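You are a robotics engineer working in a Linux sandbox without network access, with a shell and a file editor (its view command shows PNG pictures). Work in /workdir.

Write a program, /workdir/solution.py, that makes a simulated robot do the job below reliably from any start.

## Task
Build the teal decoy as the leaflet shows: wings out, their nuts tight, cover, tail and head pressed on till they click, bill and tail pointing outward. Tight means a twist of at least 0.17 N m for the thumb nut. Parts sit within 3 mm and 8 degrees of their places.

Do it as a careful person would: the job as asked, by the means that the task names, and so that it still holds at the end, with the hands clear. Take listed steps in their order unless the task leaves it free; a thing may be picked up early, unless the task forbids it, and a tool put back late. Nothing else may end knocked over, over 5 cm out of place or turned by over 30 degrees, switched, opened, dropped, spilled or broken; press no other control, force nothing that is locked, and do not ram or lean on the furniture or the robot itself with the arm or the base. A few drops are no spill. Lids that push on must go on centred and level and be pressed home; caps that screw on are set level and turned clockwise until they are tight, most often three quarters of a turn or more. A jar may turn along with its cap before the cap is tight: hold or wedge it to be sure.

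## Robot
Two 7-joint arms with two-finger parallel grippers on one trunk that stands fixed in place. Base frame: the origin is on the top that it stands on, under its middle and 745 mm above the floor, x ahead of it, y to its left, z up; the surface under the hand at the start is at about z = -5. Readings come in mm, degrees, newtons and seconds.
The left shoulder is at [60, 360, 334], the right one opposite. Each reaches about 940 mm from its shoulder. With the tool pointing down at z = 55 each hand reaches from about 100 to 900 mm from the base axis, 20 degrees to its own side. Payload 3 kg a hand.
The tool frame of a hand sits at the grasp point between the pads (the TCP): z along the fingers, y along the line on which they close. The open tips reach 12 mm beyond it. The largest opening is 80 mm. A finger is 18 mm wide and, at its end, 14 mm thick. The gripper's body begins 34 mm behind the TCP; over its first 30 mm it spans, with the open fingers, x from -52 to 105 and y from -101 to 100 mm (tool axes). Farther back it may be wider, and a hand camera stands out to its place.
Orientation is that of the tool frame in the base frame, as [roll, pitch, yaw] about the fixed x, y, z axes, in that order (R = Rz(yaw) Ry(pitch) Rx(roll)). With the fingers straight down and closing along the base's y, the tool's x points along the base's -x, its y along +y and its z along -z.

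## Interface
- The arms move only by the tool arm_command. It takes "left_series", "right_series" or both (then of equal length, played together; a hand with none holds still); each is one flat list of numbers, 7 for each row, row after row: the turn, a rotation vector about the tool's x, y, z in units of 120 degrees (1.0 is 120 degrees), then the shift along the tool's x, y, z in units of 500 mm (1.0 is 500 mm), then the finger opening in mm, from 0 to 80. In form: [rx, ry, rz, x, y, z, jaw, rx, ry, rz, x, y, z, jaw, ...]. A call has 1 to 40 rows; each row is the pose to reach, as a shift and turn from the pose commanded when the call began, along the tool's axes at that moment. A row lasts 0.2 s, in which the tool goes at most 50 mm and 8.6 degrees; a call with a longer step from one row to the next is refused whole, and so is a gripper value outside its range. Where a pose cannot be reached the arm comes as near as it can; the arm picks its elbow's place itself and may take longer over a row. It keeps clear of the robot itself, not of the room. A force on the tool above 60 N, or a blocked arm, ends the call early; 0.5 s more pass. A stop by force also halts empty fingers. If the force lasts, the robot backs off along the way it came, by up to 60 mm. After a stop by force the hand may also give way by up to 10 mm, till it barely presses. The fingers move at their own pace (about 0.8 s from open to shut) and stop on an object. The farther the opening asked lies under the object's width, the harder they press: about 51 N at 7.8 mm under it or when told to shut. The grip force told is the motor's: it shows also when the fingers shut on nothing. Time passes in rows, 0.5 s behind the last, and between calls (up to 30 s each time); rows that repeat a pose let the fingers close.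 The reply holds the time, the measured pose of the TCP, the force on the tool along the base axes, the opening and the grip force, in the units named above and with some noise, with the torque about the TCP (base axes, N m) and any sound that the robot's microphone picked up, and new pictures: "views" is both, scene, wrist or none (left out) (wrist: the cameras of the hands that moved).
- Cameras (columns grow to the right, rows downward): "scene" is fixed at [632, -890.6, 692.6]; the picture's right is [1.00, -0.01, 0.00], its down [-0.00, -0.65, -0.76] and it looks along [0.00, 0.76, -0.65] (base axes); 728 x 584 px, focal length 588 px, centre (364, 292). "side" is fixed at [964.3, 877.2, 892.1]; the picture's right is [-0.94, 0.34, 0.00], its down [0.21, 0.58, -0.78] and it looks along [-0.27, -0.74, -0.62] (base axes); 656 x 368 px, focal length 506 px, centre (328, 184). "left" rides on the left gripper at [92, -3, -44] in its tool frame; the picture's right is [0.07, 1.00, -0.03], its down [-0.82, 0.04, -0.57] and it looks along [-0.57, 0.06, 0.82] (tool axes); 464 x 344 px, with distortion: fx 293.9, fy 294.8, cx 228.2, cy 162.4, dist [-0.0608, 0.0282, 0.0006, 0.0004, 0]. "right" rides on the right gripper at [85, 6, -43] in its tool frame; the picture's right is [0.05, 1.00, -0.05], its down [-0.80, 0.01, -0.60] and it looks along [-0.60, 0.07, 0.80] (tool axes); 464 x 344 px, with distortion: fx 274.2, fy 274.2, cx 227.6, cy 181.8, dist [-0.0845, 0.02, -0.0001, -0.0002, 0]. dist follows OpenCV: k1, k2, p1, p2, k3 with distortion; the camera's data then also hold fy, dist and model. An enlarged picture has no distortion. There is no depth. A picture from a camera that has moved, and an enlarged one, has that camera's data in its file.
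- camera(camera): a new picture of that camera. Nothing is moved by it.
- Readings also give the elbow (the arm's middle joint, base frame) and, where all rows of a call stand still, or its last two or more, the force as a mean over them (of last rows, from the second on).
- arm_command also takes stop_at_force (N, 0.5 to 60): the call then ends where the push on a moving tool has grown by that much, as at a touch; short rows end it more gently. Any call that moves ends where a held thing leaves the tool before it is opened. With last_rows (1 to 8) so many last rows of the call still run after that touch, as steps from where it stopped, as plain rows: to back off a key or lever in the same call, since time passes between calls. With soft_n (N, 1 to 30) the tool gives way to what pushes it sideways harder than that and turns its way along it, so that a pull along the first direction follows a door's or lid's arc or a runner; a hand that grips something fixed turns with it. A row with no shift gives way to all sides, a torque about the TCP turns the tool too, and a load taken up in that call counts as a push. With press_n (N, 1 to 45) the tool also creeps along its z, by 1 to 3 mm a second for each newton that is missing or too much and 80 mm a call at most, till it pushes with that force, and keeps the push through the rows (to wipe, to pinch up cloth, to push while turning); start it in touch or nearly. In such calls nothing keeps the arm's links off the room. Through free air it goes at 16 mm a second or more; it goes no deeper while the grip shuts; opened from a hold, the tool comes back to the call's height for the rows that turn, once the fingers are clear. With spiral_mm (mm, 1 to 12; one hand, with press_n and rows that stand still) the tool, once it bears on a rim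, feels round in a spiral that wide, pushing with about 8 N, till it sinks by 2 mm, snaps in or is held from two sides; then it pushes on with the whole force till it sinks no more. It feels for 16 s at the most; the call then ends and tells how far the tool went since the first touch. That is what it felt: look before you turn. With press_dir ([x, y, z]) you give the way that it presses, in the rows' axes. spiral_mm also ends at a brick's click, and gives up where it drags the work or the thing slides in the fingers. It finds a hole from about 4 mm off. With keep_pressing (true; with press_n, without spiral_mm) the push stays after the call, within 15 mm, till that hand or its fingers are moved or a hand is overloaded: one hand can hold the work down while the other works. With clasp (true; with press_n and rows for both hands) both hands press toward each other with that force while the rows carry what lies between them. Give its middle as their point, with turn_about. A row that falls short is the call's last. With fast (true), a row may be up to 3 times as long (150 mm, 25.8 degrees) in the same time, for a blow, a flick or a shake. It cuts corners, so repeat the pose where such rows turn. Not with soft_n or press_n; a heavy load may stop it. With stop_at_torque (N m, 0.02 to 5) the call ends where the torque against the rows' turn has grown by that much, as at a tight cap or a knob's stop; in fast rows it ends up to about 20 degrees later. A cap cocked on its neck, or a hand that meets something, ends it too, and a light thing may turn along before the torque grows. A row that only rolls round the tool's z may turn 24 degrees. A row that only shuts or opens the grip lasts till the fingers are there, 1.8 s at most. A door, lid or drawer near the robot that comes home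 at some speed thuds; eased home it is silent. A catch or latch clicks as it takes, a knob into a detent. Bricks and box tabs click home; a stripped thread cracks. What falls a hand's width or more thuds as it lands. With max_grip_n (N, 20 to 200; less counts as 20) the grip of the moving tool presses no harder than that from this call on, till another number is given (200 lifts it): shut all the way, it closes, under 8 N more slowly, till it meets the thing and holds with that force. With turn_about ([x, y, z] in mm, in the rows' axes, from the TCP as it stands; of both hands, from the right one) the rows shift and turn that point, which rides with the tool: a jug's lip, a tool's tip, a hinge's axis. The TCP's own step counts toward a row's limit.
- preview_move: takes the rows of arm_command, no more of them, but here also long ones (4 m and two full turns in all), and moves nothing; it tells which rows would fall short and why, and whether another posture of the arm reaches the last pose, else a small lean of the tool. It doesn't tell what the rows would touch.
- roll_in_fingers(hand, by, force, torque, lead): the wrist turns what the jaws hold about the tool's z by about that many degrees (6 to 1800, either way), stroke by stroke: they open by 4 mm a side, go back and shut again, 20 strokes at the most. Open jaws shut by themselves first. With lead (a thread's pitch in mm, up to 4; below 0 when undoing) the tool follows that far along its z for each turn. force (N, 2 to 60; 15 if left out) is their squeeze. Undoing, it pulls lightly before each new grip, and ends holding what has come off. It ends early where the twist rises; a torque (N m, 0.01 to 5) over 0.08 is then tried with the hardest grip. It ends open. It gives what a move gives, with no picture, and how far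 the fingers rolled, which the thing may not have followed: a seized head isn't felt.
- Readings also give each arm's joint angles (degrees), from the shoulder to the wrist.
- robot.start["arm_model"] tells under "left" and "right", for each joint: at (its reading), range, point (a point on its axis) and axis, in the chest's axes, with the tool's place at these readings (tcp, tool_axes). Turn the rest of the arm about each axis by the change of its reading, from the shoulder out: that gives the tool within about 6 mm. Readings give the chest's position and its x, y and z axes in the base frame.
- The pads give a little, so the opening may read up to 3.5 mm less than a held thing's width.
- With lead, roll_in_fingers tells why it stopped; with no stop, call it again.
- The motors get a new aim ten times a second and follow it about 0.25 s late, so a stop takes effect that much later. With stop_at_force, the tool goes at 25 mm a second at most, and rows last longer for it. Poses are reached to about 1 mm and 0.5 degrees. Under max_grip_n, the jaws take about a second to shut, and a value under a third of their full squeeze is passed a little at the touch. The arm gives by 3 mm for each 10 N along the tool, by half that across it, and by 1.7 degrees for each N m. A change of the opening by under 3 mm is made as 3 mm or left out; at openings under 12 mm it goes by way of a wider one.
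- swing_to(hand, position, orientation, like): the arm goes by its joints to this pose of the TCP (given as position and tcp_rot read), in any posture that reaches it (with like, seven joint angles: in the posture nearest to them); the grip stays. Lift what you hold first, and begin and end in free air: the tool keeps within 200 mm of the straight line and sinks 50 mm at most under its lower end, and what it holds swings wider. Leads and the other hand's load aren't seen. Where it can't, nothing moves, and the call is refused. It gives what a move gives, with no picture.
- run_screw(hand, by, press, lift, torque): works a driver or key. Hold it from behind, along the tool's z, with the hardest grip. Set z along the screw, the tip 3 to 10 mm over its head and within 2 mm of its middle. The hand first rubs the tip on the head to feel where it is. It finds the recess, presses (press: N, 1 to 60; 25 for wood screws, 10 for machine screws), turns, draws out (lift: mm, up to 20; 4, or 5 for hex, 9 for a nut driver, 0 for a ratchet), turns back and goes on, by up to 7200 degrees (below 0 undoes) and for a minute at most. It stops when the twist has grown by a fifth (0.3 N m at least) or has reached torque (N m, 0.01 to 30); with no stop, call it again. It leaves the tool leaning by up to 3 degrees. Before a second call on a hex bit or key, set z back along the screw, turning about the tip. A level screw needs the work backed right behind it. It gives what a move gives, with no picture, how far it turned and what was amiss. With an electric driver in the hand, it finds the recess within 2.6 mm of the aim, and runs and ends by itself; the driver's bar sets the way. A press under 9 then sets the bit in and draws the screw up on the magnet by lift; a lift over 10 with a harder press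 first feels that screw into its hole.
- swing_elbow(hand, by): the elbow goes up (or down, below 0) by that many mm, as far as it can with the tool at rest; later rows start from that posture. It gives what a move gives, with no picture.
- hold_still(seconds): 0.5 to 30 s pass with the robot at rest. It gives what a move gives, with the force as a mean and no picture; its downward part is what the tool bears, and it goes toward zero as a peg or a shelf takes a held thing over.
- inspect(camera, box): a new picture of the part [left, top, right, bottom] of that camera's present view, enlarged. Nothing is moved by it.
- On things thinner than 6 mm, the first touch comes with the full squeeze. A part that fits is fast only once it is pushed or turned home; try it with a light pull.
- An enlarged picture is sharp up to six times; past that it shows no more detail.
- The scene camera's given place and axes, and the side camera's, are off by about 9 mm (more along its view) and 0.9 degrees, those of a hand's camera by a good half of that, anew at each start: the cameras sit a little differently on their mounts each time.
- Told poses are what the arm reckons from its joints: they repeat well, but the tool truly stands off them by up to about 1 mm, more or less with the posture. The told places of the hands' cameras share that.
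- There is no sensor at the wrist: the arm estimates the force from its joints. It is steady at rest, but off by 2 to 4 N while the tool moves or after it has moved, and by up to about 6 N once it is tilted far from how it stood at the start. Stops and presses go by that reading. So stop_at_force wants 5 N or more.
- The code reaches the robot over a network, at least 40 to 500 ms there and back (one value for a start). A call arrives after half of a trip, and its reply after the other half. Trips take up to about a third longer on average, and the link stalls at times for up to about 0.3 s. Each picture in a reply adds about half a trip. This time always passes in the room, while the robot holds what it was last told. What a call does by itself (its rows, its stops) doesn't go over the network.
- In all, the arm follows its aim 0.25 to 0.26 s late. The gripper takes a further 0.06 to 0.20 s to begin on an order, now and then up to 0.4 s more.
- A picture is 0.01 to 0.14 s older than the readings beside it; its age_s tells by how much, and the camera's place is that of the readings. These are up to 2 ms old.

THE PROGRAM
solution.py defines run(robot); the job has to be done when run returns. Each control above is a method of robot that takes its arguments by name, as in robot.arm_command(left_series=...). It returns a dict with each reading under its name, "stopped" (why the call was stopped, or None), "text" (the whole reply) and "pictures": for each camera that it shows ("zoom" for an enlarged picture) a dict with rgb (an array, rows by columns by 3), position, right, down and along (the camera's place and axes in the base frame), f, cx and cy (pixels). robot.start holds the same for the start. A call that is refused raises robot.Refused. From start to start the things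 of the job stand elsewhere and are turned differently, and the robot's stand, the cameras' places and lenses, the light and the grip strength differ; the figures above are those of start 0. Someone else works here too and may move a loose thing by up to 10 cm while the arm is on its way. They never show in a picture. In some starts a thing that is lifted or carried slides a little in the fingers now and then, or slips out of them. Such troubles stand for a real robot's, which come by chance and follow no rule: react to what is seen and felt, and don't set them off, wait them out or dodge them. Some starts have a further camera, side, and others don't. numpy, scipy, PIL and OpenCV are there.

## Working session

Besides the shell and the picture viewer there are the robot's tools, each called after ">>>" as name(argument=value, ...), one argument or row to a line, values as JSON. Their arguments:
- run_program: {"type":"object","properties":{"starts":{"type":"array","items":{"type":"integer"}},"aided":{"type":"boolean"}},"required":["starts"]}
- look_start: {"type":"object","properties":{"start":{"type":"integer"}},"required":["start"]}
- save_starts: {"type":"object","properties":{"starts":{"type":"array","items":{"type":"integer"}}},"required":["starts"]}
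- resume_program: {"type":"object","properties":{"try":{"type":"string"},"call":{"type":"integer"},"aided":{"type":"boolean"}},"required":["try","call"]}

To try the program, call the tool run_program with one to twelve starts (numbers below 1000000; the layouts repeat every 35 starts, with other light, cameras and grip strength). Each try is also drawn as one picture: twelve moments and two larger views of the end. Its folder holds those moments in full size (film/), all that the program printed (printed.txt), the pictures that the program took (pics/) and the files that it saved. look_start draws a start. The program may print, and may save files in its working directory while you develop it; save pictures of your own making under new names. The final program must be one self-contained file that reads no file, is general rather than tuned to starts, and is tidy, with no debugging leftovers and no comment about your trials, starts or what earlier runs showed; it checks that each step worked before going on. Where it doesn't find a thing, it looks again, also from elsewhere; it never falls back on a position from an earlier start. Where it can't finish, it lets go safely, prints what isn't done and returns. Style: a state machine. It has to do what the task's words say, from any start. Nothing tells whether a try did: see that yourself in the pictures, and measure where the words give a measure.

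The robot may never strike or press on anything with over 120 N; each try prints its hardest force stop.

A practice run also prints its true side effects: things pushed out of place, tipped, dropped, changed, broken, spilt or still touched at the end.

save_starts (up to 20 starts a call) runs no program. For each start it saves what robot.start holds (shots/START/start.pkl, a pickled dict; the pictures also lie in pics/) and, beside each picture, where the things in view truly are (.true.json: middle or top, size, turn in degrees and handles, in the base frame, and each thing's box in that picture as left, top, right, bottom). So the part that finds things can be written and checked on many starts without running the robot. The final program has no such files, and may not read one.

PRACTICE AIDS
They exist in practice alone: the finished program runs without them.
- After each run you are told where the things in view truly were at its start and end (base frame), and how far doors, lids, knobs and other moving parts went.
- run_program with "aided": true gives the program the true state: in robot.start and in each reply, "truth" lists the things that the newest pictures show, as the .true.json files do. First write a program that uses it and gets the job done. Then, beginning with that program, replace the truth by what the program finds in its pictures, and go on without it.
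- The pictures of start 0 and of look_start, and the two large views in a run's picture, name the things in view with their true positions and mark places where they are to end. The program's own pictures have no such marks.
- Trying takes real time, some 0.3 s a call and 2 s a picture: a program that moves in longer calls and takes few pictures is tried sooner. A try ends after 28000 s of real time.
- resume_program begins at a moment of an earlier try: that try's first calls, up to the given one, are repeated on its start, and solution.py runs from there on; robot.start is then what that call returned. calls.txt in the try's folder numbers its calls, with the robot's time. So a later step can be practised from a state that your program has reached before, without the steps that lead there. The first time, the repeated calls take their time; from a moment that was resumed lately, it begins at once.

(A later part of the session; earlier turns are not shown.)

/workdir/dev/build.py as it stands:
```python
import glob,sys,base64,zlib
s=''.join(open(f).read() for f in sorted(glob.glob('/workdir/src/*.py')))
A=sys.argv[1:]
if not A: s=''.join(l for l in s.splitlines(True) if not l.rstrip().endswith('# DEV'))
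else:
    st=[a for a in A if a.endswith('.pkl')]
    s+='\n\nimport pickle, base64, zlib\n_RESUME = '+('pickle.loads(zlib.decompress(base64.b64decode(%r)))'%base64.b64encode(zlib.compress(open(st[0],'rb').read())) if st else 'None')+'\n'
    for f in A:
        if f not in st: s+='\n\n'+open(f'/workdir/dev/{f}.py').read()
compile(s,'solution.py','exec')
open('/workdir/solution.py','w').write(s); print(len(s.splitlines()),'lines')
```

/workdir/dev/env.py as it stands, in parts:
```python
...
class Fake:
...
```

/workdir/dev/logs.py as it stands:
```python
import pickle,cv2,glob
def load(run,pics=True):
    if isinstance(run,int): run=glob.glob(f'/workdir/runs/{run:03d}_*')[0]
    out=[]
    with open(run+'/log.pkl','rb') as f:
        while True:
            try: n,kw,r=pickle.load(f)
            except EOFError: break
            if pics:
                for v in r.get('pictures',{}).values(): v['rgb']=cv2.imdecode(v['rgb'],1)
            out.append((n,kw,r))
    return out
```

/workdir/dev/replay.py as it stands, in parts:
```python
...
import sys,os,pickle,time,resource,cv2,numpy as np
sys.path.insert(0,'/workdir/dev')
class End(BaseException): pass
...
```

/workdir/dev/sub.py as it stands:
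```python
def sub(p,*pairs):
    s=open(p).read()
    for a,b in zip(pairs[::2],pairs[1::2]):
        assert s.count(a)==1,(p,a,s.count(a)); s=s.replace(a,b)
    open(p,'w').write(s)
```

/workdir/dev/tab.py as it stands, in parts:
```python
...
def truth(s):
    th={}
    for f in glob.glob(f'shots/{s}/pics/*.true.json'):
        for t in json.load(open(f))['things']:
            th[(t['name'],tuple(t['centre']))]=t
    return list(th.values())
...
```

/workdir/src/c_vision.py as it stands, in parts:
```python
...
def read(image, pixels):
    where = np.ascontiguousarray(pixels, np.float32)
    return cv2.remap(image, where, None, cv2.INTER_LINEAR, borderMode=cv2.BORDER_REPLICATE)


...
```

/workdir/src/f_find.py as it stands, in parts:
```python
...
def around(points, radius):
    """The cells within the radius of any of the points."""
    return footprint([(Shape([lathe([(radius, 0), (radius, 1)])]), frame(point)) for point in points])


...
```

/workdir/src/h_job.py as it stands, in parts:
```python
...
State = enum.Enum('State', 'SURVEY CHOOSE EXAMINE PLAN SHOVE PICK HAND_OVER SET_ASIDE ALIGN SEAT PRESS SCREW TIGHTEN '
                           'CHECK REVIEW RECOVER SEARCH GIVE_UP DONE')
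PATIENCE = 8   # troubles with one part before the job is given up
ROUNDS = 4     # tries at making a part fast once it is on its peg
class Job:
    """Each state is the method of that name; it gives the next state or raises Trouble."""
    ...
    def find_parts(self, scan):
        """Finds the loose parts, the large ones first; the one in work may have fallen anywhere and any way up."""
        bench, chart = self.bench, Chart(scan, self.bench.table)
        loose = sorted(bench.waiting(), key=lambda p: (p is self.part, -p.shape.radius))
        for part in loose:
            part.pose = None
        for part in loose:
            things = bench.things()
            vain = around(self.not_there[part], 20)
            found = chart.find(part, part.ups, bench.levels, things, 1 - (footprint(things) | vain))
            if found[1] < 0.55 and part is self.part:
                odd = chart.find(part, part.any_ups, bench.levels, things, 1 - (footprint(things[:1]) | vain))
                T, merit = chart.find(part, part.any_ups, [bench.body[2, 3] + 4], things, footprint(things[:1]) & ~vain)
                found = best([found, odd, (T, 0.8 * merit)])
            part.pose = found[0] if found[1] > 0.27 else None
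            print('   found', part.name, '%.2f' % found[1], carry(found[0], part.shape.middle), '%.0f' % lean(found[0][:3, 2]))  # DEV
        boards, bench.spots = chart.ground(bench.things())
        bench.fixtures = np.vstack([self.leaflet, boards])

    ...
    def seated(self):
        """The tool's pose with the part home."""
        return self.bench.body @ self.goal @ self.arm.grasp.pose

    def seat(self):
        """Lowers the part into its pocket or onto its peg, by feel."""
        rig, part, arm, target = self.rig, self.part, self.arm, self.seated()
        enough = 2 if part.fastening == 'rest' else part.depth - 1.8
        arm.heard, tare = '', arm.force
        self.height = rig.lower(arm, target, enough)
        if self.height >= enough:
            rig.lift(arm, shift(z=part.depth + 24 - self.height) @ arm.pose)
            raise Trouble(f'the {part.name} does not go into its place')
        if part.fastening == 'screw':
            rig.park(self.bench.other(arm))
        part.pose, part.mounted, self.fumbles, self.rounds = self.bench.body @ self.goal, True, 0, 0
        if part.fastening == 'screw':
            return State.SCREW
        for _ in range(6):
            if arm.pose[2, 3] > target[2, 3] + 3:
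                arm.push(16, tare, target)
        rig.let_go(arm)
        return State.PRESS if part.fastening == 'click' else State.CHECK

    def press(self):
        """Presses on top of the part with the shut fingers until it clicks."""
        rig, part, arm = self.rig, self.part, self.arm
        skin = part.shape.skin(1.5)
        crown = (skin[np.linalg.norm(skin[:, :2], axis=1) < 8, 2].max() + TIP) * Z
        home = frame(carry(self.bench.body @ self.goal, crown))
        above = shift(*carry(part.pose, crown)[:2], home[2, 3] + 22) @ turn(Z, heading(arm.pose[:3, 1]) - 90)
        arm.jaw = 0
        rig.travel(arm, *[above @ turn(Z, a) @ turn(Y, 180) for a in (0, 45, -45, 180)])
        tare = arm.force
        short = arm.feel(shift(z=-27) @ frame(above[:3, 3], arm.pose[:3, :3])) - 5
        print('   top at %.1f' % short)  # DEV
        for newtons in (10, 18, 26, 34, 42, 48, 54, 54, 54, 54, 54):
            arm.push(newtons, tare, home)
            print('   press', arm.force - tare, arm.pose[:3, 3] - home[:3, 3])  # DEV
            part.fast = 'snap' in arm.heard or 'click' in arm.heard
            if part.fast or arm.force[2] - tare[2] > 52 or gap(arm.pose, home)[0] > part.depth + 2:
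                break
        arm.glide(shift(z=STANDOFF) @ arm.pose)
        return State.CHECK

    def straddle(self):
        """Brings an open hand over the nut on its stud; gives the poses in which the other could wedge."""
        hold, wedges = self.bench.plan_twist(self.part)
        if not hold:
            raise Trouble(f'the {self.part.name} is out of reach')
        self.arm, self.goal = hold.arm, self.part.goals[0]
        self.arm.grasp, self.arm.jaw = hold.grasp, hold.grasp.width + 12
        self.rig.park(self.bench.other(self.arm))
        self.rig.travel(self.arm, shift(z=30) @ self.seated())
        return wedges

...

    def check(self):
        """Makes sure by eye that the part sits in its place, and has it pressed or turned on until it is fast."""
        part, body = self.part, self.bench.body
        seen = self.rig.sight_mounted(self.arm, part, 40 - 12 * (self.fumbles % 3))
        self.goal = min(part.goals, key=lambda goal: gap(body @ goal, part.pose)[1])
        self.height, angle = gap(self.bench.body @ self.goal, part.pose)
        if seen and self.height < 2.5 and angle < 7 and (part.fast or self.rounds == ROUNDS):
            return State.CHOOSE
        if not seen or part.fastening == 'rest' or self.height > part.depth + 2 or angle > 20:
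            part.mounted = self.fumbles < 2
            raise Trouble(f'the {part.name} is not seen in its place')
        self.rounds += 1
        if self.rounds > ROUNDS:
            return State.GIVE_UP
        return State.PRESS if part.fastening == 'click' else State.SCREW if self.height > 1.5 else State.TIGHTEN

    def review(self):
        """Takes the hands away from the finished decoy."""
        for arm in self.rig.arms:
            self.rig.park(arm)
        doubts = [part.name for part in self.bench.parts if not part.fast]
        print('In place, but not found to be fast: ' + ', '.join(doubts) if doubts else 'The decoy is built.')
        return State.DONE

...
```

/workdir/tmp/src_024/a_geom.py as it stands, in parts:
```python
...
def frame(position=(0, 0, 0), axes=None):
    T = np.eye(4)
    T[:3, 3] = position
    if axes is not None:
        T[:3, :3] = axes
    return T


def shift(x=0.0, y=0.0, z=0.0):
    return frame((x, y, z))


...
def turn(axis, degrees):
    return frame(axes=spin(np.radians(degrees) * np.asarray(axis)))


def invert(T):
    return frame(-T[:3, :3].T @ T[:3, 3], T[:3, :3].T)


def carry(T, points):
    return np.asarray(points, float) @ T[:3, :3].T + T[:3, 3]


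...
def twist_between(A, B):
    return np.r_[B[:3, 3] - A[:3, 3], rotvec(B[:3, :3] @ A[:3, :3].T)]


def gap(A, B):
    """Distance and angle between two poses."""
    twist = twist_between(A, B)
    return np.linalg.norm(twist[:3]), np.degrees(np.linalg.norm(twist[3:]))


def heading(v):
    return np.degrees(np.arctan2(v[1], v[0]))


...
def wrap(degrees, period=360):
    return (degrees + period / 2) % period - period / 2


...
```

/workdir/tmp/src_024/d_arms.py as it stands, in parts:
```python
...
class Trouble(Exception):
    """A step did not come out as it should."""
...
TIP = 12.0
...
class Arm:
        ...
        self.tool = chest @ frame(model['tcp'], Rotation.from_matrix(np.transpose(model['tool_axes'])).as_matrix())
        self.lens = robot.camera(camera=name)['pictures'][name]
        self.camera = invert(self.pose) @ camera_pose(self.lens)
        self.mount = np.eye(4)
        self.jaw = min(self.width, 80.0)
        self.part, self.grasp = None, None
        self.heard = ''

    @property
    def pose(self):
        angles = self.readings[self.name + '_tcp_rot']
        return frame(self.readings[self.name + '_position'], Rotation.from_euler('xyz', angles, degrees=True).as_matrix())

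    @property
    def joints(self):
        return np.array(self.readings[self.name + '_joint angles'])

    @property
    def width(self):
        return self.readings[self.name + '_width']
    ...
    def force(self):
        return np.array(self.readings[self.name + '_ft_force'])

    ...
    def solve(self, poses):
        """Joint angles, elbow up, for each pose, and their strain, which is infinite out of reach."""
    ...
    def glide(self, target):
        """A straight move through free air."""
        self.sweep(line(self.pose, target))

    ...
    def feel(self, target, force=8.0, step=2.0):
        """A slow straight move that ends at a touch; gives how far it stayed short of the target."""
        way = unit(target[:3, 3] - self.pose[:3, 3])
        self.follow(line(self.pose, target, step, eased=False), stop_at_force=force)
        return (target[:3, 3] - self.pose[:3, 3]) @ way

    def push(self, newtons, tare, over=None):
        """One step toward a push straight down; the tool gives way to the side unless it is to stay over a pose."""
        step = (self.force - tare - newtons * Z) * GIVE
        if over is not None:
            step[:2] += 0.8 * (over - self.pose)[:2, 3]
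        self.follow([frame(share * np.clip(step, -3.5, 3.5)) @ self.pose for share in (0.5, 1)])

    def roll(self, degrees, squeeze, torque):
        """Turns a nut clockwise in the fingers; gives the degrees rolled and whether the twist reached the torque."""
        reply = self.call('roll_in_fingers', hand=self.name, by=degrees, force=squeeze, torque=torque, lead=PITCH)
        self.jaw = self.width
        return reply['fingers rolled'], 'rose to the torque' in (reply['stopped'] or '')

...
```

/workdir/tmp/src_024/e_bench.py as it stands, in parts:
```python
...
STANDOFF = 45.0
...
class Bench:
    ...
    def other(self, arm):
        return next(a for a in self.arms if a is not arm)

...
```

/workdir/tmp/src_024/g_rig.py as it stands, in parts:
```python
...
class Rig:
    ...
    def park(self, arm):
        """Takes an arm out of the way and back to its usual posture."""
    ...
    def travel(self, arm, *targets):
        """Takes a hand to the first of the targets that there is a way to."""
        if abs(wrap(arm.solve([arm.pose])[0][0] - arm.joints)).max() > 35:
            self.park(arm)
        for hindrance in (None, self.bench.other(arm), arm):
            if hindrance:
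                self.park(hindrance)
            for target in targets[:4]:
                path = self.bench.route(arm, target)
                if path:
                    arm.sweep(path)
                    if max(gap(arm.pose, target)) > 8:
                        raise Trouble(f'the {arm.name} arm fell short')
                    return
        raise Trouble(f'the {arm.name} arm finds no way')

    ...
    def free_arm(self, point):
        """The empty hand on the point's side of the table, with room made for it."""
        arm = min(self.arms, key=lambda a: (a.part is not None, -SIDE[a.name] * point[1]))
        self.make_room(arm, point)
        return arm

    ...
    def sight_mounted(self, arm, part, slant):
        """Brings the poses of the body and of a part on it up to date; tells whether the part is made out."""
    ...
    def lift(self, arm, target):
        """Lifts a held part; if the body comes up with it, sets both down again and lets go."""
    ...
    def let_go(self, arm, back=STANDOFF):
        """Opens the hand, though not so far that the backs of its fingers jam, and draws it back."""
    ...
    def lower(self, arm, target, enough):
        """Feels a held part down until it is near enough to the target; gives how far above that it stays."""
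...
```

```bash
cd /workdir && cat > /tmp/e4.py <<'EOF'
import sys,re; sys.path.insert(0,'/workdir/dev')
from sub import sub
s=open('src/h_job.py').read()
a=s.index('    def seat(self):'); e=s.index('    def straddle(')
s=s[:a]+'''    def seat(self):
        """Lowers the part into its pocket or onto its peg by feel, and pushes it on while it cannot turn."""
        rig, part, arm, target = self.rig, self.part, self.arm, self.seated()
        enough = 2 if part.fastening == 'rest' else part.depth - 1.8
        arm.heard, tare = '', arm.force
        self.height = rig.lower(arm, target, enough)
        if self.height >= enough:
            rig.lift(arm, shift(z=part.depth + 24 - self.height) @ arm.pose)
            raise Trouble(f'the {part.name} does not go into its place')
        if part.fastening == 'screw':
            rig.park(self.bench.other(arm))
        part.pose, part.mounted, self.fumbles, self.rounds = self.bench.body @ self.goal, True, 0, 0
        if part.fastening == 'screw':
            return State.SCREW
        if part.fastening == 'click':
            centred = np.linalg.norm(carry(arm.grasp.pose, 7 * Z)[:2]) < 8
            arm.part = None
            part.fast = arm.bear_down(target, tare, 48 if centred else 10)
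        rig.let_go(arm)
        return State.CHECK

    def press(self):
        """Presses on top of the part with the shut fingers until it clicks."""
        rig, part = self.rig, self.part
        skin = part.shape.skin(1.5)
        crown = skin[np.linalg.norm(skin[:, :2], axis=1) < 8, 2].max() * Z
        home = carry(self.bench.body @ self.goal, crown)
        above = shift(*carry(part.pose, crown)[:2], home[2] + 22)
        arm = self.arm = rig.free_arm(home)
        arm.jaw, arm.heard = 0, ''
        rig.travel(arm, *[above @ turn(Y, 180 - slant) @ shift(z=-TIP) for slant in (0, 6, 12, 18)])
        tare, target = arm.force, frame(home, arm.pose[:3, :3]) @ shift(z=-TIP)
        arm.feel(shift(z=-27) @ arm.pose)
        print('   top at %.1f' % (arm.pose - target)[2, 3])  # DEV
        part.fast |= arm.bear_down(target, tare, 52)
        arm.glide(shift(z=STANDOFF) @ arm.pose)
        return State.CHECK

'''+s[e:]
open('src/h_job.py','w').write(s)
sub('src/d_arms.py','''    def roll(self, degrees''','''    def bear_down(self, home, tare, most):
        """Pushes ever harder toward a pose, up to so many newtons; tells whether something has clicked."""
        for newtons in np.minimum(np.arange(10, 2 * most, 7), most + 3):
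            if self.clicked or self.force[2] - tare[2] > most or self.pose[2, 3] < home[2, 3] - 4:
                break
            self.push(newtons, tare, home)
            print('   press', self.force - tare, self.pose[:3, 3] - home[:3, 3])  # DEV
        return self.clicked

    def roll(self, degrees''',
'''    @property
    def torque(self):
        return np.array(self.readings[self.name + '_wrist_torque'])
''','''    @property
    def clicked(self):
        return 'snap' in self.heard or 'click' in self.heard
''')
sub('src/h_job.py','''        if not seen or part.fastening == 'rest' or self.height > part.depth + 2 or angle > 20:
            part.mounted = self.fumbles < 2
            raise Trouble(f'the {part.name} is not seen in its place')
''','''        if not seen or part.fastening == 'rest' or self.height > part.depth + 2 or angle > 20:
            part.mounted = self.fumbles < 2
            raise Trouble(f'the {part.name} is not seen in its place')
        if part.fastening == 'click' and not part.fast and abs(twist_between(body @ self.goal, part.pose)[5]) > 0.09:
            self.troubles[part] += 1
            if self.troubles[part] < PATIENCE:
                part.mounted = False
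                return State.PLAN
''',
"part.pose = found[0] if found[1] > 0.27 else None","part.pose = found[0] if found[1] > 0.2 else None",
"around(self.not_there[part], 20)","around(self.not_there[part][-2:], 20)")
EOF
python3 /tmp/e4.py; grep -n "torque" src/*.py | cut -c1-120; grep -h "left the tool" runs/0[12]*/out.txt | cut -c1-250 | sed 's/[0-9]\+/N/g' | sort | uniq -c
```

```text
src/d_arms.py:205:    def roll(self, degrees, squeeze, torque):
src/d_arms.py:206:        """Turns a nut clockwise in the fingers; gives the degrees rolled and whether the twist reache
src/d_arms.py:207:        reply = self.call('roll_in_fingers', hand=self.name, by=degrees, force=squeeze, torque=torque,
src/d_arms.py:209:        return reply['fingers rolled'], 'rose to the torque' in (reply['stopped'] or '')
      2       [N arm_command] heard: thud | stopped in row N (left hand): the held thing left the tool; the commanded pose is now the measured one
      2       [N arm_command] heard: thud | stopped in row N (right hand): the held thing left the tool; the commanded pose is now the measured one
      2       [N arm_command] stopped in row N (left hand): the held thing left the tool; the commanded pose is now the measured one
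      7       [N arm_command] stopped in row N (right hand): the held thing left the tool; the commanded pose is now the measured one
      1 Trouble: the left arm was stopped: stopped in row N (left hand): the held thing left the tool; the commanded pose is now the measured one
      1 Trouble: the left arm was stopped: stopped in row N (right hand): the held thing left the tool; the commanded pose is now the measured one
```

```bash
cd /workdir && cat > /tmp/e5.py <<'EOF'
import sys,re; sys.path.insert(0,'/workdir/dev')
from sub import sub
s=open('src/h_job.py').read()
a=s.index('    def check(self):'); e=s.index('    def review(')
s=s[:a]+'''    def check(self):
        """Makes sure by eye that the part sits in its place, and has it pressed or turned on until it is fast."""
        part = self.part
        seen = self.rig.sight_mounted(self.arm, part, 40 - 12 * (self.fumbles % 3))
        on_body = invert(self.bench.body) @ part.pose
        self.goal = min(part.goals, key=lambda goal: gap(goal, on_body)[1])
        self.height, angle = gap(self.goal, on_body)
        if seen and self.height < 2.5 and angle < 7.5 and (part.fast or self.rounds == ROUNDS):
            return State.CHOOSE
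        if not seen or part.fastening == 'rest' or self.height > part.depth + 2 or angle > 20:
            part.mounted = self.fumbles < 2
            raise Trouble(f'the {part.name} is not seen in its place')
        askew = part.fastening == 'click' and abs(heading(on_body[:, 0] @ self.goal)) > 5
        if askew and not part.fast and self.troubles[part] < PATIENCE / 2:
            self.troubles[part] += 1
            part.mounted = False
            return State.PLAN
        self.rounds += 1
        if self.rounds > ROUNDS:
            return State.GIVE_UP
        return State.PRESS if part.fastening == 'click' else State.SCREW if self.height > 1.5 else State.TIGHTEN

'''+s[e:]
open('src/h_job.py','w').write(s)
EOF
python3 /tmp/e5.py; cat > dev/t36.py <<'EOF'
from env import *
job=Job(Fake(0)); A=job.rig.arms
print(heading((turn(Z,187)@shift(5,5,5))[:,0]@(shift(80)@turn(Z,180))))
for x in (340,400,600,720,760,790):
    print(x,[''.join('.' if s<np.inf else 'X' for s in A[0].solve([shift(x,y,z)@turn(Y,180-s)@shift(z=-TIP) for s in (0,6,12,18)])[1]) for y in (0,100,220) for z in (95,150)])
B=np.array([[*t['centre'][:2],t['yaw']] for s in range(35) for t in truth(s) if 'body' in t['name']]); print((B[:,0]+86*abs(np.cos(np.radians(B[:,2])))).max(),B.min(0),B.max(0))
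EOF
python3 dev/t36.py; python3 dev/build.py logwrap
```

```text
6.999999999999997
340 ['....', '....', '....', '....', 'XXXX', 'XXXX']
400 ['....', '....', '....', '....', '....', '..XX']
600 ['....', '....', '....', '....', '....', '....']
720 ['....', '....', '....', '....', '....', '....']
760 ['....', '....', '....', '....', '....', '....']
790 ['X...', 'X...', '....', '....', '....', '....']
730.9424696851519 [ 446.  -83. -179.] [687. 115. 177.]
2035 lines
```

```bash
cd /workdir && cat > /tmp/e6.py <<'EOF'
import sys,re; sys.path.insert(0,'/workdir/dev')
from sub import sub
sub('src/h_job.py','''        rig.travel(arm, *[above @ turn(Y, 180 - slant) @ shift(z=-TIP) for slant in (0, 6, 12, 18)])
''','''        rig.travel(arm, *[above @ turn(Y, 180 - slant) @ turn(Z, roll) @ shift(z=-TIP)
                          for slant in (0, 8, 16) for roll in (0, 60, -60)])
''')
sub('src/g_rig.py','''        if abs(wrap(arm.solve([arm.pose])[0][0] - arm.joints)).max() > 35:
''','''        targets = list(itertools.compress(targets, arm.solve(targets)[1] < np.inf))
        if abs(wrap(arm.solve([arm.pose])[0][0] - arm.joints)).max() > 35:
''')
sub('dev/t36.py',"turn(Y,180-s)@shift(z=-TIP) for s in (0,6,12,18)","turn(Y,180)@turn(Z,s)@shift(z=-TIP) for s in (0,60,-60)")
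EOF
python3 /tmp/e6.py; python3 dev/t36.py; python3 dev/build.py logwrap; cp -r src tmp/src_026
```

```text
6.999999999999997
340 ['..X', '..X', '...', '...', 'XXX', 'XXX']
400 ['..X', '..X', '...', '...', '...', '...']
600 ['...', '...', '...', '...', '...', '...']
720 ['...', '...', '...', '...', '...', '...']
760 ['...', '...', '...', '...', '...', '...']
790 ['XXX', 'XXX', '...', '...', '...', '...']
730.9424696851519 [ 446.  -83. -179.] [687. 115. 177.]
2037 lines
```

>>> run_program(
  starts=[80,95,70,71,46,50,52,54],
)

```text
start 80: the program ran to its end; ended at 1268 s after 386 calls; force stops 0; side effects: none; picture: runs/026_start80/film.png
truly, at the start (base frame, mm): teal decoy body middle [634.0, 115.0, 42.0], turned -125.0 degrees; decoy battery pack middle [682.0, 332.0, 34.0], turned 34.0 degrees; wing motor middle [725.0, 407.0, 8.0], turned -179.0 degrees; remote receiver middle [705.0, 480.0, 12.0], turned -3.0 degrees; decoy wing middle [599.0, -333.0, 6.0], turned -173.0 degrees; decoy wing middle [572.0, -145.0, 12.0], turned 123.0 degrees; back cover middle [576.0, 334.0, 17.0], turned -153.0 degrees; thumb nut middle [695.0, -285.0, 14.0], turned -149.0 degrees; thumb nut middle [697.0, -125.0, 14.0], turned 28.0 degrees; decoy tail middle [475.0, 434.0, 21.0], turned 39.0 degrees; decoy head middle [473.0, 304.0, 24.0], turned 47.0 degrees; orange parts board middle [559.0, 364.0, 0.0], turned 91.0 degrees; wing board middle [598.0, -214.0, 4.0], turned 98.0 degrees
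truly, at the end (base frame, mm): teal decoy body middle [632.0, 110.0, 42.0], turned -132.0 degrees; decoy battery pack middle [650.0, 129.0, 47.0], turned -132.0 degrees; wing motor middle [627.0, 104.0, 53.0], turned -132.0 degrees; remote receiver middle [608.0, 82.0, 57.0], turned -131.0 degrees; decoy wing middle [716.0, 33.0, 72.0], turned -133.0 degrees; decoy wing middle [549.0, 186.0, 72.0], turned -133.0 degrees; back cover middle [632.0, 109.0, 69.0], turned 48.0 degrees; thumb nut middle [669.0, 87.0, 85.0], turned -165.0 degrees; thumb nut middle [606.0, 144.0, 85.0], turned -21.0 degrees; decoy tail middle [559.0, 29.0, 72.0], turned -132.0 degrees; decoy head middle [700.0, 185.0, 88.0], turned -132.0 degrees; orange t-shirt middle [502.0, 745.0, 22.0], its own corners (two of the hem, then the upper outer ends) [[556.0, 620.0, -4.0], [512.0, 844.0, -4.0], [410.0, 733.0, -1.0], [464.0, 665.0, -4.0]], the middle of its top edge [422.0, 764.0, 8.0], 18% lying open; orange parts board middle [559.0, 364.0, 0.0], turned 91.0 degrees
troubles 0 | The decoy is built. | real 1346 cpu 95 MB 364

start 95: the program ran to its end; ended at 914 s after 376 calls; force stops 0; side effects: none; picture: runs/026_start95/film.png
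truly, at the start (base frame, mm): teal decoy body middle [529.0, 39.0, 47.0], turned -172.0 degrees; decoy battery pack middle [676.0, 353.0, 26.0], turned 169.0 degrees; wing motor middle [590.0, 195.0, 32.0], turned -109.0 degrees; remote receiver middle [604.0, 224.0, 27.0], turned 67.0 degrees; decoy wing middle [531.0, -330.0, 18.0], turned 144.0 degrees; decoy wing middle [496.0, -178.0, 18.0], turned -107.0 degrees; back cover middle [537.0, 274.0, 21.0], turned -107.0 degrees; thumb nut middle [712.0, -264.0, 10.0], turned -77.0 degrees; thumb nut middle [625.0, -287.0, 18.0], turned -50.0 degrees; decoy tail middle [423.0, 306.0, 25.0], turned 178.0 degrees; decoy head middle [512.0, 153.0, 16.0], turned 179.0 degrees; wing board middle [553.0, -235.0, 7.0], turned 102.0 degrees; orange parts board middle [524.0, 286.0, 3.0], turned 92.0 degrees
truly, at the end (base frame, mm): teal decoy body middle [529.0, 39.0, 47.0], turned -172.0 degrees; decoy battery pack middle [557.0, 42.0, 52.0], turned -172.0 degrees; wing motor middle [563.0, 147.0, 11.0], turned -95.0 degrees; remote receiver middle [553.0, 268.0, 27.0], turned 45.0 degrees; decoy wing middle [531.0, -330.0, 18.0], turned 144.0 degrees; decoy wing middle [496.0, -178.0, 18.0], turned -107.0 degrees; back cover middle [359.0, -340.0, 9.0], turned -135.0 degrees; thumb nut middle [712.0, -264.0, 10.0], turned -77.0 degrees; thumb nut middle [625.0, -287.0, 18.0], turned -50.0 degrees; decoy tail middle [423.0, 306.0, 25.0], turned 178.0 degrees; decoy head middle [498.0, 142.0, 16.0], turned 152.0 degrees; orange t-shirt middle [464.0, 665.0, 25.0], its own corners (two of the hem, then the upper outer ends) [[518.0, 541.0, -1.0], [474.0, 765.0, -1.0], [372.0, 654.0, 1.0], [426.0, 585.0, -2.0]],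 the middle of its top edge [385.0, 685.0, 10.0], 18% lying open; orange parts board middle [524.0, 286.0, 3.0], turned 92.0 degrees; wing board middle [553.0, -235.0, 7.0], turned 102.0 degrees
troubles 2 | Not done: motor, receiver, cover, right wing, left wing, right nut, left nut, tail, head | real 914 cpu 167 MB 368

start 70: the program ran to its end; ended at 1557 s after 431 calls; force stops 0; side effects: none; picture: runs/026_start70/film.png
truly, at the start (base frame, mm): teal decoy body middle [534.0, -32.0, 42.0], turned -106.0 degrees; decoy battery pack middle [652.0, 145.0, 35.0], turned 8.0 degrees; wing motor middle [687.0, 183.0, 29.0], turned 40.0 degrees; remote receiver middle [634.0, 296.0, 24.0], turned -137.0 degrees; decoy wing middle [492.0, -465.0, 8.0], turned 156.0 degrees; decoy wing middle [491.0, -335.0, 14.0], turned -69.0 degrees; back cover middle [573.0, 244.0, 19.0], turned -152.0 degrees; thumb nut middle [598.0, -338.0, 14.0], turned 29.0 degrees; thumb nut middle [663.0, -445.0, 2.0], turned 87.0 degrees; decoy tail middle [481.0, 269.0, 22.0], turned -172.0 degrees; decoy head middle [465.0, 183.0, 25.0], turned 153.0 degrees; orange parts board middle [567.0, 232.0, 1.0], turned 80.0 degrees; wing board middle [512.0, -372.0, 4.0], turned 86.0 degrees
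truly, at the end (base frame, mm): teal decoy body middle [532.0, -32.0, 42.0], turned -109.0 degrees; decoy battery pack middle [541.0, -8.0, 47.0], turned -110.0 degrees; wing motor middle [529.0, -40.0, 53.0], turned 71.0 degrees; remote receiver middle [520.0, -67.0, 57.0], turned -109.0 degrees; decoy wing middle [638.0, -70.0, 71.0], turned -110.0 degrees; decoy wing middle [426.0, 5.0, 71.0], turned -110.0 degrees; back cover middle [532.0, -33.0, 69.0], turned -109.0 degrees; thumb nut middle [495.0, -11.0, 85.0], turned -150.0 degrees; thumb nut middle [575.0, -39.0, 85.0], turned -46.0 degrees; decoy tail middle [496.0, -134.0, 72.0], turned -109.0 degrees; decoy head middle [565.0, 63.0, 88.0], turned -109.0 degrees; orange t-shirt middle [523.0, 599.0, 23.0], its own corners (two of the hem, then the upper outer ends) [[568.0, 471.0, -3.0], [540.0, 697.0, -4.0], [431.0, 594.0, -1.0], [480.0, 522.0, -4.0]], the middle of its top edge [446.0, 624.0, 8.0], 18% lying open; wing board middle [512.0, -372.0, 4.0], turned 86.0 degrees; orange parts board middle [567.0, 232.0, 1.0], turned 80.0 degrees
truly, parts that move: brown card box inner wall turns from 90 (shut) to 0 (open) degrees: -0 at the start, -0 to -0 on the way, -0 at the end
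troubles 1 | The decoy is built. | real 1486 cpu 107 MB 363

start 71: the program ran to its end; ended at 1372 s after 384 calls; force stops 0; side effects: none; picture: runs/026_start71/film.png
truly, at the start (base frame, mm): teal decoy body middle [598.0, -22.0, 46.0], turned 11.0 degrees; decoy battery pack middle [623.0, 204.0, 26.0], turned 120.0 degrees; wing motor middle [634.0, 352.0, 32.0], turned -119.0 degrees; remote receiver middle [652.0, 404.0, 27.0], turned -17.0 degrees; decoy wing middle [505.0, -318.0, 16.0], turned -68.0 degrees; decoy wing middle [489.0, -199.0, 18.0], turned 71.0 degrees; back cover middle [582.0, 296.0, 21.0], turned -82.0 degrees; thumb nut middle [607.0, -237.0, 18.0], turned -166.0 degrees; thumb nut middle [636.0, -326.0, 18.0], turned -35.0 degrees; decoy tail middle [436.0, 344.0, 24.0], turned 109.0 degrees; decoy head middle [450.0, 232.0, 27.0], turned -7.0 degrees; wing board middle [521.0, -262.0, 8.0], turned 85.0 degrees; orange parts board middle [556.0, 311.0, 4.0], turned 110.0 degrees
truly, at the end (base frame, mm): teal decoy body middle [601.0, -24.0, 46.0], turned 2.0 degrees; decoy battery pack middle [573.0, -25.0, 51.0], turned 2.0 degrees; wing motor middle [609.0, -24.0, 57.0], turned -178.0 degrees; remote receiver middle [638.0, -23.0, 61.0], turned -178.0 degrees; decoy wing middle [597.0, 91.0, 76.0], turned 1.0 degrees; decoy wing middle [603.0, -139.0, 76.0], turned 1.0 degrees; back cover middle [602.0, -24.0, 73.0], turned -179.0 degrees; thumb nut middle [592.0, 19.0, 90.0], turned -29.0 degrees; thumb nut middle [594.0, -67.0, 90.0], turned 85.0 degrees; decoy tail middle [711.0, -21.0, 77.0], turned 2.0 degrees; decoy head middle [498.0, -27.0, 93.0], turned 2.0 degrees; orange t-shirt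 middle [476.0, 667.0, 25.0], its own corners (two of the hem, then the upper outer ends) [[529.0, 543.0, 0.0], [486.0, 767.0, -1.0], [384.0, 656.0, 2.0], [437.0, 588.0, -1.0]], the middle of its top edge [396.0, 688.0, 11.0], 18% lying open; orange parts board middle [556.0, 311.0, 4.0], turned 110.0 degrees; wing board middle [521.0, -262.0, 8.0], turned 85.0 degrees
truly, parts that move: brown card box front wall turns from 90 (shut) to 0 (open) degrees: -0 at the start, -0 to -0 on the way, -0 at the end; brown card box wall top turns from 90 (shut) to 0 (open) degrees: -0 at the start, -0 to -0 on the way, -0 at the end
troubles 1 | The decoy is built. | real 1317 cpu 100 MB 366

start 46: the program ran to its end; ended at 1799 s after 516 calls; force stops 0; side effects: none; picture: runs/026_start46/film.png
truly, at the start (base frame, mm): teal decoy body middle [570.0, -62.0, 42.0], turned 177.0 degrees; decoy battery pack middle [617.0, 322.0, 34.0], turned 125.0 degrees; wing motor middle [688.0, 338.0, 28.0], turned -66.0 degrees; remote receiver middle [687.0, 256.0, 23.0], turned -179.0 degrees; decoy wing middle [450.0, -345.0, 13.0], turned 97.0 degrees; decoy wing middle [495.0, -224.0, 13.0], turned 88.0 degrees; back cover middle [566.0, 287.0, 18.0], turned -78.0 degrees; thumb nut middle [654.0, -258.0, 14.0], turned 85.0 degrees; thumb nut middle [642.0, -365.0, 14.0], turned 119.0 degrees; decoy tail middle [449.0, 351.0, 21.0], turned -87.0 degrees; decoy head middle [500.0, 263.0, 24.0], turned 84.0 degrees; orange parts board middle [561.0, 299.0, 1.0], turned 89.0 degrees; wing board middle [525.0, -271.0, 4.0], turned 89.0 degrees
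truly, at the end (base frame, mm): teal decoy body middle [574.0, -64.0, 42.0], turned 167.0 degrees; decoy battery pack middle [599.0, -70.0, 47.0], turned -13.0 degrees; wing motor middle [565.0, -62.0, 53.0], turned 167.0 degrees; remote receiver middle [538.0, -57.0, 57.0], turned 167.0 degrees; decoy wing middle [549.0, -174.0, 71.0], turned 167.0 degrees; decoy wing middle [599.0, 45.0, 71.0], turned 167.0 degrees; back cover middle [573.0, -64.0, 69.0], turned -13.0 degrees; thumb nut middle [572.0, -107.0, 85.0], turned 116.0 degrees; thumb nut middle [590.0, -25.0, 85.0], turned -141.0 degrees; decoy tail middle [468.0, -40.0, 72.0], turned 167.0 degrees; decoy head middle [672.0, -87.0, 88.0], turned 167.0 degrees; orange t-shirt middle [532.0, 692.0, 22.0], its own corners (two of the hem, then the upper outer ends) [[573.0, 563.0, -3.0], [551.0, 790.0, -4.0], [439.0, 689.0, -1.0], [486.0, 616.0, -4.0]], the middle of its top edge [455.0, 719.0, 8.0], 18% lying open; orange parts board middle [561.0, 299.0, 1.0], turned 89.0 degrees; wing board middle [525.0, -271.0, 4.0], turned 89.0 degrees
troubles 1 | The decoy is built. | real 1794 cpu 171 MB 372

start 50: the program ran to its end; ended at 1420 s after 430 calls; force stops 1, the hardest at 75 N; side effects: none; picture: runs/026_start50/film.png
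truly, at the start (base frame, mm): teal decoy body middle [574.0, 41.0, 44.0], turned 159.0 degrees; decoy battery pack middle [673.0, 290.0, 37.0], turned -23.0 degrees; wing motor middle [726.0, 370.0, 19.0], turned -22.0 degrees; remote receiver middle [733.0, 439.0, 15.0], turned -23.0 degrees; decoy wing middle [496.0, -220.0, 18.0], turned 73.0 degrees; decoy wing middle [562.0, -126.0, 18.0], turned -106.0 degrees; back cover middle [582.0, 346.0, 22.0], turned 114.0 degrees; thumb nut middle [680.0, -190.0, 18.0], turned 87.0 degrees; thumb nut middle [647.0, -297.0, 18.0], turned -4.0 degrees; decoy tail middle [453.0, 355.0, 25.0], turned 68.0 degrees; decoy head middle [477.0, 263.0, 28.0], turned -19.0 degrees; wing board middle [566.0, -195.0, 8.0], turned 60.0 degrees; orange parts board middle [558.0, 343.0, 4.0], turned 107.0 degrees; decoy leaflet middle [175.0, 11.0, 131.0], turned 85.0 degrees
truly, at the end (base frame, mm): teal decoy body middle [572.0, 37.0, 44.0], turned 156.0 degrees; decoy battery pack middle [596.0, 27.0, 49.0], turned -24.0 degrees; wing motor middle [564.0, 41.0, 54.0], turned -24.0 degrees; remote receiver middle [539.0, 52.0, 59.0], turned -24.0 degrees; decoy wing middle [527.0, -63.0, 73.0], turned 155.0 degrees; decoy wing middle [617.0, 138.0, 73.0], turned 156.0 degrees; back cover middle [571.0, 38.0, 70.0], turned 156.0 degrees; thumb nut middle [562.0, -4.0, 86.0], turned -6.0 degrees; thumb nut middle [596.0, 72.0, 86.0], turned -40.0 degrees; decoy tail middle [476.0, 81.0, 74.0], turned 155.0 degrees; decoy head middle [662.0, -3.0, 89.0], turned 156.0 degrees; orange t-shirt middle [541.0, 733.0, 25.0], its own corners (two of the hem, then the upper outer ends) [[586.0, 605.0, 0.0], [558.0, 831.0, -1.0],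 [448.0, 727.0, 2.0], [498.0, 656.0, -1.0]], the middle of its top edge [463.0, 758.0, 11.0], 18% lying open; orange parts board middle [558.0, 343.0, 4.0], turned 107.0 degrees
troubles 0 | The decoy is built. | real 1399 cpu 71 MB 363

start 52: the program ran to its end; ended at 1831 s after 574 calls; force stops 0; side effects: none; picture: runs/026_start52/film.png
truly, at the start (base frame, mm): teal decoy body middle [603.0, 8.0, 48.0], turned -1.0 degrees; decoy battery pack middle [634.0, 290.0, 38.0], turned -53.0 degrees; wing motor middle [647.0, 433.0, 32.0], turned -97.0 degrees; remote receiver middle [649.0, 357.0, 27.0], turned -100.0 degrees; decoy wing middle [537.0, -314.0, 17.0], turned -107.0 degrees; decoy wing middle [580.0, -209.0, 16.0], turned 93.0 degrees; back cover middle [563.0, 359.0, 21.0], turned -174.0 degrees; thumb nut middle [661.0, -260.0, 18.0], turned -100.0 degrees; thumb nut middle [675.0, -328.0, 18.0], turned 175.0 degrees; decoy tail middle [449.0, 363.0, 25.0], turned 124.0 degrees; decoy head middle [466.0, 264.0, 27.0], turned 175.0 degrees; orange parts board middle [546.0, 336.0, 4.0], turned 91.0 degrees; wing board middle [584.0, -252.0, 7.0], turned 78.0 degrees; decoy leaflet middle [205.0, -10.0, 131.0], turned 97.0 degrees
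truly, at the end (base frame, mm): teal decoy body middle [604.0, 7.0, 48.0], turned -2.0 degrees; decoy battery pack middle [576.0, 8.0, 53.0], turned -2.0 degrees; wing motor middle [613.0, 6.0, 59.0], turned -2.0 degrees; remote receiver middle [642.0, 5.0, 64.0], turned -2.0 degrees; decoy wing middle [609.0, 125.0, 78.0], turned -3.0 degrees; decoy wing middle [598.0, -112.0, 78.0], turned -3.0 degrees; back cover middle [605.0, 7.0, 76.0], turned -2.0 degrees; thumb nut middle [598.0, 52.0, 93.0], turned -147.0 degrees; thumb nut middle [594.0, -38.0, 93.0], turned 146.0 degrees; decoy tail middle [718.0, 2.0, 79.0], turned -2.0 degrees; decoy head middle [498.0, 11.0, 96.0], turned -2.0 degrees; orange t-shirt middle [492.0, 707.0, 25.0], its own corners (two of the hem, then the upper outer ends) [[547.0, 584.0, 0.0], [501.0, 807.0, -1.0], [401.0, 695.0, 2.0], [455.0, 627.0, -1.0]], the middle of its top edge [413.0, 726.0, 11.0], 18% lying open; orange parts board middle [546.0, 336.0, 4.0], turned 91.0 degrees; wing board middle [584.0, -252.0, 7.0], turned 78.0 degrees
truly, parts that move: brown card box inner wall turns from 90 (shut) to 0 (open) degrees: -0 at the start, -0 to -0 on the way, -0 at the end
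troubles 5 | The decoy is built. | real 1747 cpu 150 MB 370

start 54: the program ran to its end; ended at 554 s after 214 calls; force stops 0; side effects: none; picture: runs/026_start54/film.png
truly, at the start (base frame, mm): teal decoy body middle [653.0, 22.0, 44.0], turned -155.0 degrees; decoy battery pack middle [691.0, 245.0, 35.0], turned 84.0 degrees; wing motor middle [594.0, 418.0, 18.0], turned -135.0 degrees; remote receiver middle [642.0, 233.0, 24.0], turned 137.0 degrees; decoy wing middle [586.0, -343.0, 13.0], turned 8.0 degrees; decoy wing middle [562.0, -215.0, 15.0], turned -83.0 degrees; back cover middle [571.0, 278.0, 18.0], turned -132.0 degrees; thumb nut middle [687.0, -351.0, 2.0], turned 22.0 degrees; thumb nut middle [687.0, -267.0, 15.0], turned -107.0 degrees; decoy tail middle [459.0, 282.0, 22.0], turned -161.0 degrees; decoy head middle [460.0, 182.0, 24.0], turned 105.0 degrees; wing board middle [599.0, -250.0, 5.0], turned 103.0 degrees; orange parts board middle [552.0, 287.0, 1.0], turned 105.0 degrees
truly, at the end (base frame, mm): teal decoy body middle [654.0, 21.0, 44.0], turned -156.0 degrees; decoy battery pack middle [679.0, 32.0, 49.0], turned 24.0 degrees; wing motor middle [646.0, 17.0, 55.0], turned 24.0 degrees; remote receiver middle [619.0, 5.0, 60.0], turned 25.0 degrees; decoy wing middle [586.0, -343.0, 13.0], turned 8.0 degrees; decoy wing middle [562.0, -215.0, 15.0], turned -83.0 degrees; back cover middle [617.0, 292.0, 18.0], turned -132.0 degrees; thumb nut middle [687.0, -351.0, 2.0], turned 22.0 degrees; thumb nut middle [687.0, -267.0, 15.0], turned -107.0 degrees; decoy tail middle [459.0, 282.0, 22.0], turned -161.0 degrees; decoy head middle [460.0, 182.0, 24.0], turned 105.0 degrees; orange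 t-shirt middle [458.0, 677.0, 22.0], its own corners (two of the hem, then the upper outer ends) [[519.0, 556.0, -4.0], [463.0, 777.0, -4.0], [367.0, 661.0, -1.0], [425.0, 596.0, -4.0]], the middle of its top edge [378.0, 692.0, 8.0], 18% lying open; orange parts board middle [552.0, 287.0, 1.0], turned 105.0 degrees; wing board middle [599.0, -250.0, 5.0], turned 103.0 degrees
troubles 9 | Not done: cover, right wing, left wing, right nut, left nut, tail, head | real 636 cpu 108 MB 365
```

```bash
cd /workdir && python3 dev/sum.py 026 | grep -v "tighten.*wedged True rose" | cut -c1-170; sed -n '1,13p;/^EXAMINE motor/,$p' runs/026_start95/out.txt | grep -v "found \(right\|left\|tail\)\|body anew\|^CHOOSE\|^RECOVER" | cut -c1-110 | head -120
```

```text
== 026_start46
  cal 0.61 found 0.39 exam 0.67 last 0.02 body 0.48 held 0.60 check 0.56 | handovers 1 asides 2 shoves 0 doubtful 0 presses 1 screws 4
   PICK battery  #73 t=202 -> the battery is not where it was
   tighten  right nut  #355 t=1127 wedged True NOT ['45.0'] body turned 0.0
   tighten  right nut  #372 t=1199 wedged True NOT ['45.0'] body turned 0.0
== 026_start50
  cal 0.65 found 0.54 exam 0.71 last 0.67 body 0.50 held 0.62 check 0.58 | handovers 1 asides 1 shoves 0 doubtful 0 presses 2 screws 2
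== 026_start52
  cal 0.66 found 0.49 exam 0.70 last 0.03 body 0.35 held 0.30 check 0.55 | handovers 1 asides 3 shoves 0 doubtful 1 presses 1 screws 2
   ALIGN cover  #147 t=384 -> the cover is not made out in the hand
   ALIGN cover  #159 t=423 -> the cover is not made out in the hand
   ALIGN cover  #173 t=472 -> the cover is not made out in the hand
   PICK right nut  #288 t=803 -> the right nut is not where it was
   ALIGN left nut  #403 t=1241 -> the left nut slipped out of the right hand
== 026_start54
  cal 0.55 found 0.37 exam 0.68 last 0.01 body 0.48 held 0.75 check 0.67 | handovers 0 asides 0 shoves 0 doubtful 0 presses 0 screws 0
   PICK cover  #146 t=333 -> the cover is not where it was
   RECOVER cover  #148 t=342 -> the body is not found
   RECOVER cover  #156 t=365 -> the body is not found
   RECOVER cover  #164 t=390 -> the body is not found
   RECOVER cover  #172 t=416 -> the body is not found
   RECOVER cover  #180 t=442 -> the body is not found
   RECOVER cover  #188 t=468 -> the body is not found
   RECOVER cover  #196 t=493 -> the body is not found
   RECOVER cover  #204 t=519 -> the body is not found
== 026_start70
  cal 0.69 found 0.49 exam 0.71 last 0.10 body 0.37 held 0.60 check 0.63 | handovers 1 asides 0 shoves 0 doubtful 0 presses 1 screws 2
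   PICK cover  #142 t=397 -> the cover is not where it was
== 026_start71
  cal 0.67 found 0.52 exam 0.69 last 0.69 body 0.19 held 0.65 check 0.58 | handovers 1 asides 1 shoves 0 doubtful 0 presses 0 screws 2
   CHECK left nut  #289 t=1091 -> the body is not where it was
== 026_start80
  cal 0.71 found 0.42 exam 0.67 last 0.64 body 0.50 held 0.67 check 0.54 | handovers 2 asides 0 shoves 0 doubtful 0 presses 1 screws 2
== 026_start95
  cal 0.65 found 0.38 exam 0.72 last 0.74 body 0.54 held 0.69 check 0.73 | handovers 1 asides 10 shoves 0 doubtful 0 presses 0 screws 0
   PICK motor  #90 t=216 -> the motor slipped out of the left hand
   HAND_OVER motor  #164 t=391 -> the motor slipped out of the left hand
SURVEY   #2 t=0
   calibrated 0.65 1.039 [527.94  38.95  63.3 ]
   found cover 0.71 [537.08 273.48  21.01] 3
   found head 0.63 [512.41 152.81  15.89] 94
   found battery 0.66 [676.58 352.22  26.35] 0
   found motor 0.53 [590.54 194.54  29.26] 2
   found receiver 0.66 [604.58 223.51  26.19] 179
EXAMINE motor  #86 t=204
   examined 0.75 [589.69 194.78  31.69] 0.2
PLAN motor  #90 t=216
   plan False [('left', 0.4, 16.7, 0), ('left', 1.1, 3.3, 0)]
PICK motor  #90 t=216
   last look 0.74 [-0.27  0.44 -0.06  0.13  0.03  0.  ]
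   took 33.5 33.9 [-1.1 -1.  -1. ] [0.7  0.45]
      [96 arm_command] stopped in row 2 (left hand): the held thing left the tool; the commanded pose is now t
Trouble: the motor slipped out of the left hand
SEARCH motor  #103 t=251
   found cover 0.74 [537.04 273.5   21.07] 1
   found head 0.63 [498.32 141.7   16.4 ] 94
   found receiver 0.61 [604.56 223.31  26.59] 0
   found motor 0.64 [577.85 139.09  11.46] 90
EXAMINE motor  #135 t=287
   examined 0.78 [577.95 139.14  11.26] 90.1
PLAN motor  #139 t=324
EXAMINE cover  #139 t=324
   examined 0.83 [536.81 273.87  20.79] 0.3
PLAN cover  #143 t=337
   plan True [('left', 0.8, 6.6, 0), ('left', 1.0, 5.4, 0)]
PICK cover  #143 t=337
   last look 0.78 [ 0.06  0.47  0.04  0.    0.02 -0.07]
   took 51.1 51.9 [-0.2 -0.8  0.5] [0.58 0.35]
   lifted [ 0.   0.4 -2. ]
SET_ASIDE cover  #149 t=350
      [152 arm_command] stopped in row 15 (left hand): the force on the tool changed by as much as was asked; 
EXAMINE motor  #154 t=367
   examined 0.73 [577.89 139.1   11.08] 89.9
PLAN motor  #158 t=379
   plan False [('left', 1.6, 3.8, 15), ('right', 2.1, 3.3, 58), ('right', 2.1, 3.3, 0)]
PICK motor  #158 t=379
   last look 0.82 [-0.11  0.28 -0.01 -0.02  0.02  0.17]
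   took 33.8 33.9 [-1.3  0.3  0.3] [0.69 0.39]
   lifted [ 0.4  0.1 -1.1]
HAND_OVER motor  #164 t=391
      [165 arm_command] stopped in row 8 (left hand): the held thing left the tool; the commanded pose is now 
Trouble: the motor slipped out of the left hand
SEARCH motor  #173 t=416
   found cover 0.70 [ 359.26 -340.41    9.08] 1
   found head 0.59 [498.26 141.66  15.87] 94
   found receiver 0.63 [604.28 223.45  26.88] 0
   found motor 0.61 [563.09 146.18  11.53] 90
EXAMINE motor  #207 t=458
   examined 0.73 [563.24 146.16  11.09] 90.1
PLAN motor  #211 t=494
EXAMINE receiver  #211 t=494
   examined 0.84 [604.35 223.72  26.77] 0.1
PLAN receiver  #215 t=506
   plan True [('left', 0.7, 11.9, 0), ('left', 0.3, 29.3, 0)]
PICK receiver  #215 t=506
   last look 0.82 [ 0.18 -0.6  -0.04 -0.07  0.09 -0.09]
   took 25.2 26.0 [-1.2 -0.9 -0.2] [0.26 0.26]
   lifted [ 1.2  0.  -0.6]
SET_ASIDE receiver  #221 t=520
      [223 arm_command] stopped in row 18 (left hand): the force on the tool changed by as much as was asked; 
EXAMINE motor  #225 t=533
   examined 0.77 [563.44 146.34  11.3 ] 90.0
PLAN motor  #229 t=542
EXAMINE receiver  #229 t=542
   examined 0.84 [552.52 267.97  26.58] 0.0
PLAN receiver  #233 t=554
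   plan True [('left', 0.4, 28.4, 5), ('left', 0.4, 28.6, 5)]
PICK receiver  #233 t=554
   last look 0.85 [-0.3  -0.14 -0.07 -0.04 -0.02  0.05]
   took 25.2 26.0 [-0.3 -1.1  0. ] [0.66 0.28]
   lifted [-0.8 -0.1  0. ]
SET_ASIDE receiver  #239 t=565
      [241 arm_command] stopped in row 18 (left hand): the force on the tool changed by as much as was asked; 
EXAMINE motor  #243 t=574
   examined 0.77 [563.29 146.38  11.16] 90.0
PLAN motor  #247 t=582
EXAMINE receiver  #247 t=582
   examined 0.85 [551.66 268.13  26.58] 0.0
PLAN receiver  #253 t=606
   plan True [('left', 0.5, 28.4, 5), ('left', 0.4, 28.6, 5)]
PICK receiver  #253 t=606
   last look 0.84 [-0.19  0.14 -0.02  0.01  0.05  0.05]
   took 25.2 26.0 [-0.2 -1.  -0.3] [0.63 0.5 ]
   lifted [-0.7  0.3 -1.3]
SET_ASIDE receiver  #259 t=618
      [261 arm_command] stopped in row 17 (left hand): the force on the tool changed by as much as was asked; 
EXAMINE motor  #263 t=630
   examined 0.72 [563.23 146.4   11.4 ] 90.2
PLAN motor  #267 t=638
EXAMINE receiver  #267 t=638
   examined 0.84 [552.02 267.04  26.65] 0.1
PLAN receiver  #271 t=649
   plan True [('left', 0.4, 29.2, 0), ('left', 0.3, 29.3, 0)]
PICK receiver  #271 t=649
   last look 0.83 [ 0.11 -0.12  0.01 -0.11  0.08  0.02]
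   took 25.2 26.0 [-0.8 -0.4  0.1] [0.66 0.34]
   lifted [ 0.1 -1.4 -1. ]
SET_ASIDE receiver  #277 t=665
      [279 arm_command] stopped in row 19 (left hand): the force on the tool changed by as much as was asked; 
EXAMINE motor  #281 t=677
   examined 0.77 [563.29 146.28  11.27] 90.0
PLAN motor  #285 t=686
EXAMINE receiver  #285 t=686
   examined 0.83 [552.65 267.3   26.53] 0.0
PLAN receiver  #289 t=698
   plan True [('left', 0.4, 28.4, 5), ('left', 0.4, 28.6, 5)]
PICK receiver  #289 t=698
   last look 0.85 [-0.46 -0.04  0.08 -0.02 -0.01  0.09]
   took 25.2 26.0 [ 0.8 -1.7 -0.4] [0.64 0.14]
   lifted [-1.3  0.  -0.7]
SET_ASIDE receiver  #295 t=709
      [297 arm_command] stopped in row 18 (left hand): the force on the tool changed by as much as was asked; 
EXAMINE motor  #299 t=717
   examined 0.78 [563.45 146.21  11.27] 90.0
PLAN motor  #303 t=725
EXAMINE receiver  #303 t=725
   examined 0.85 [551.82 267.92  26.58] 0.0
```

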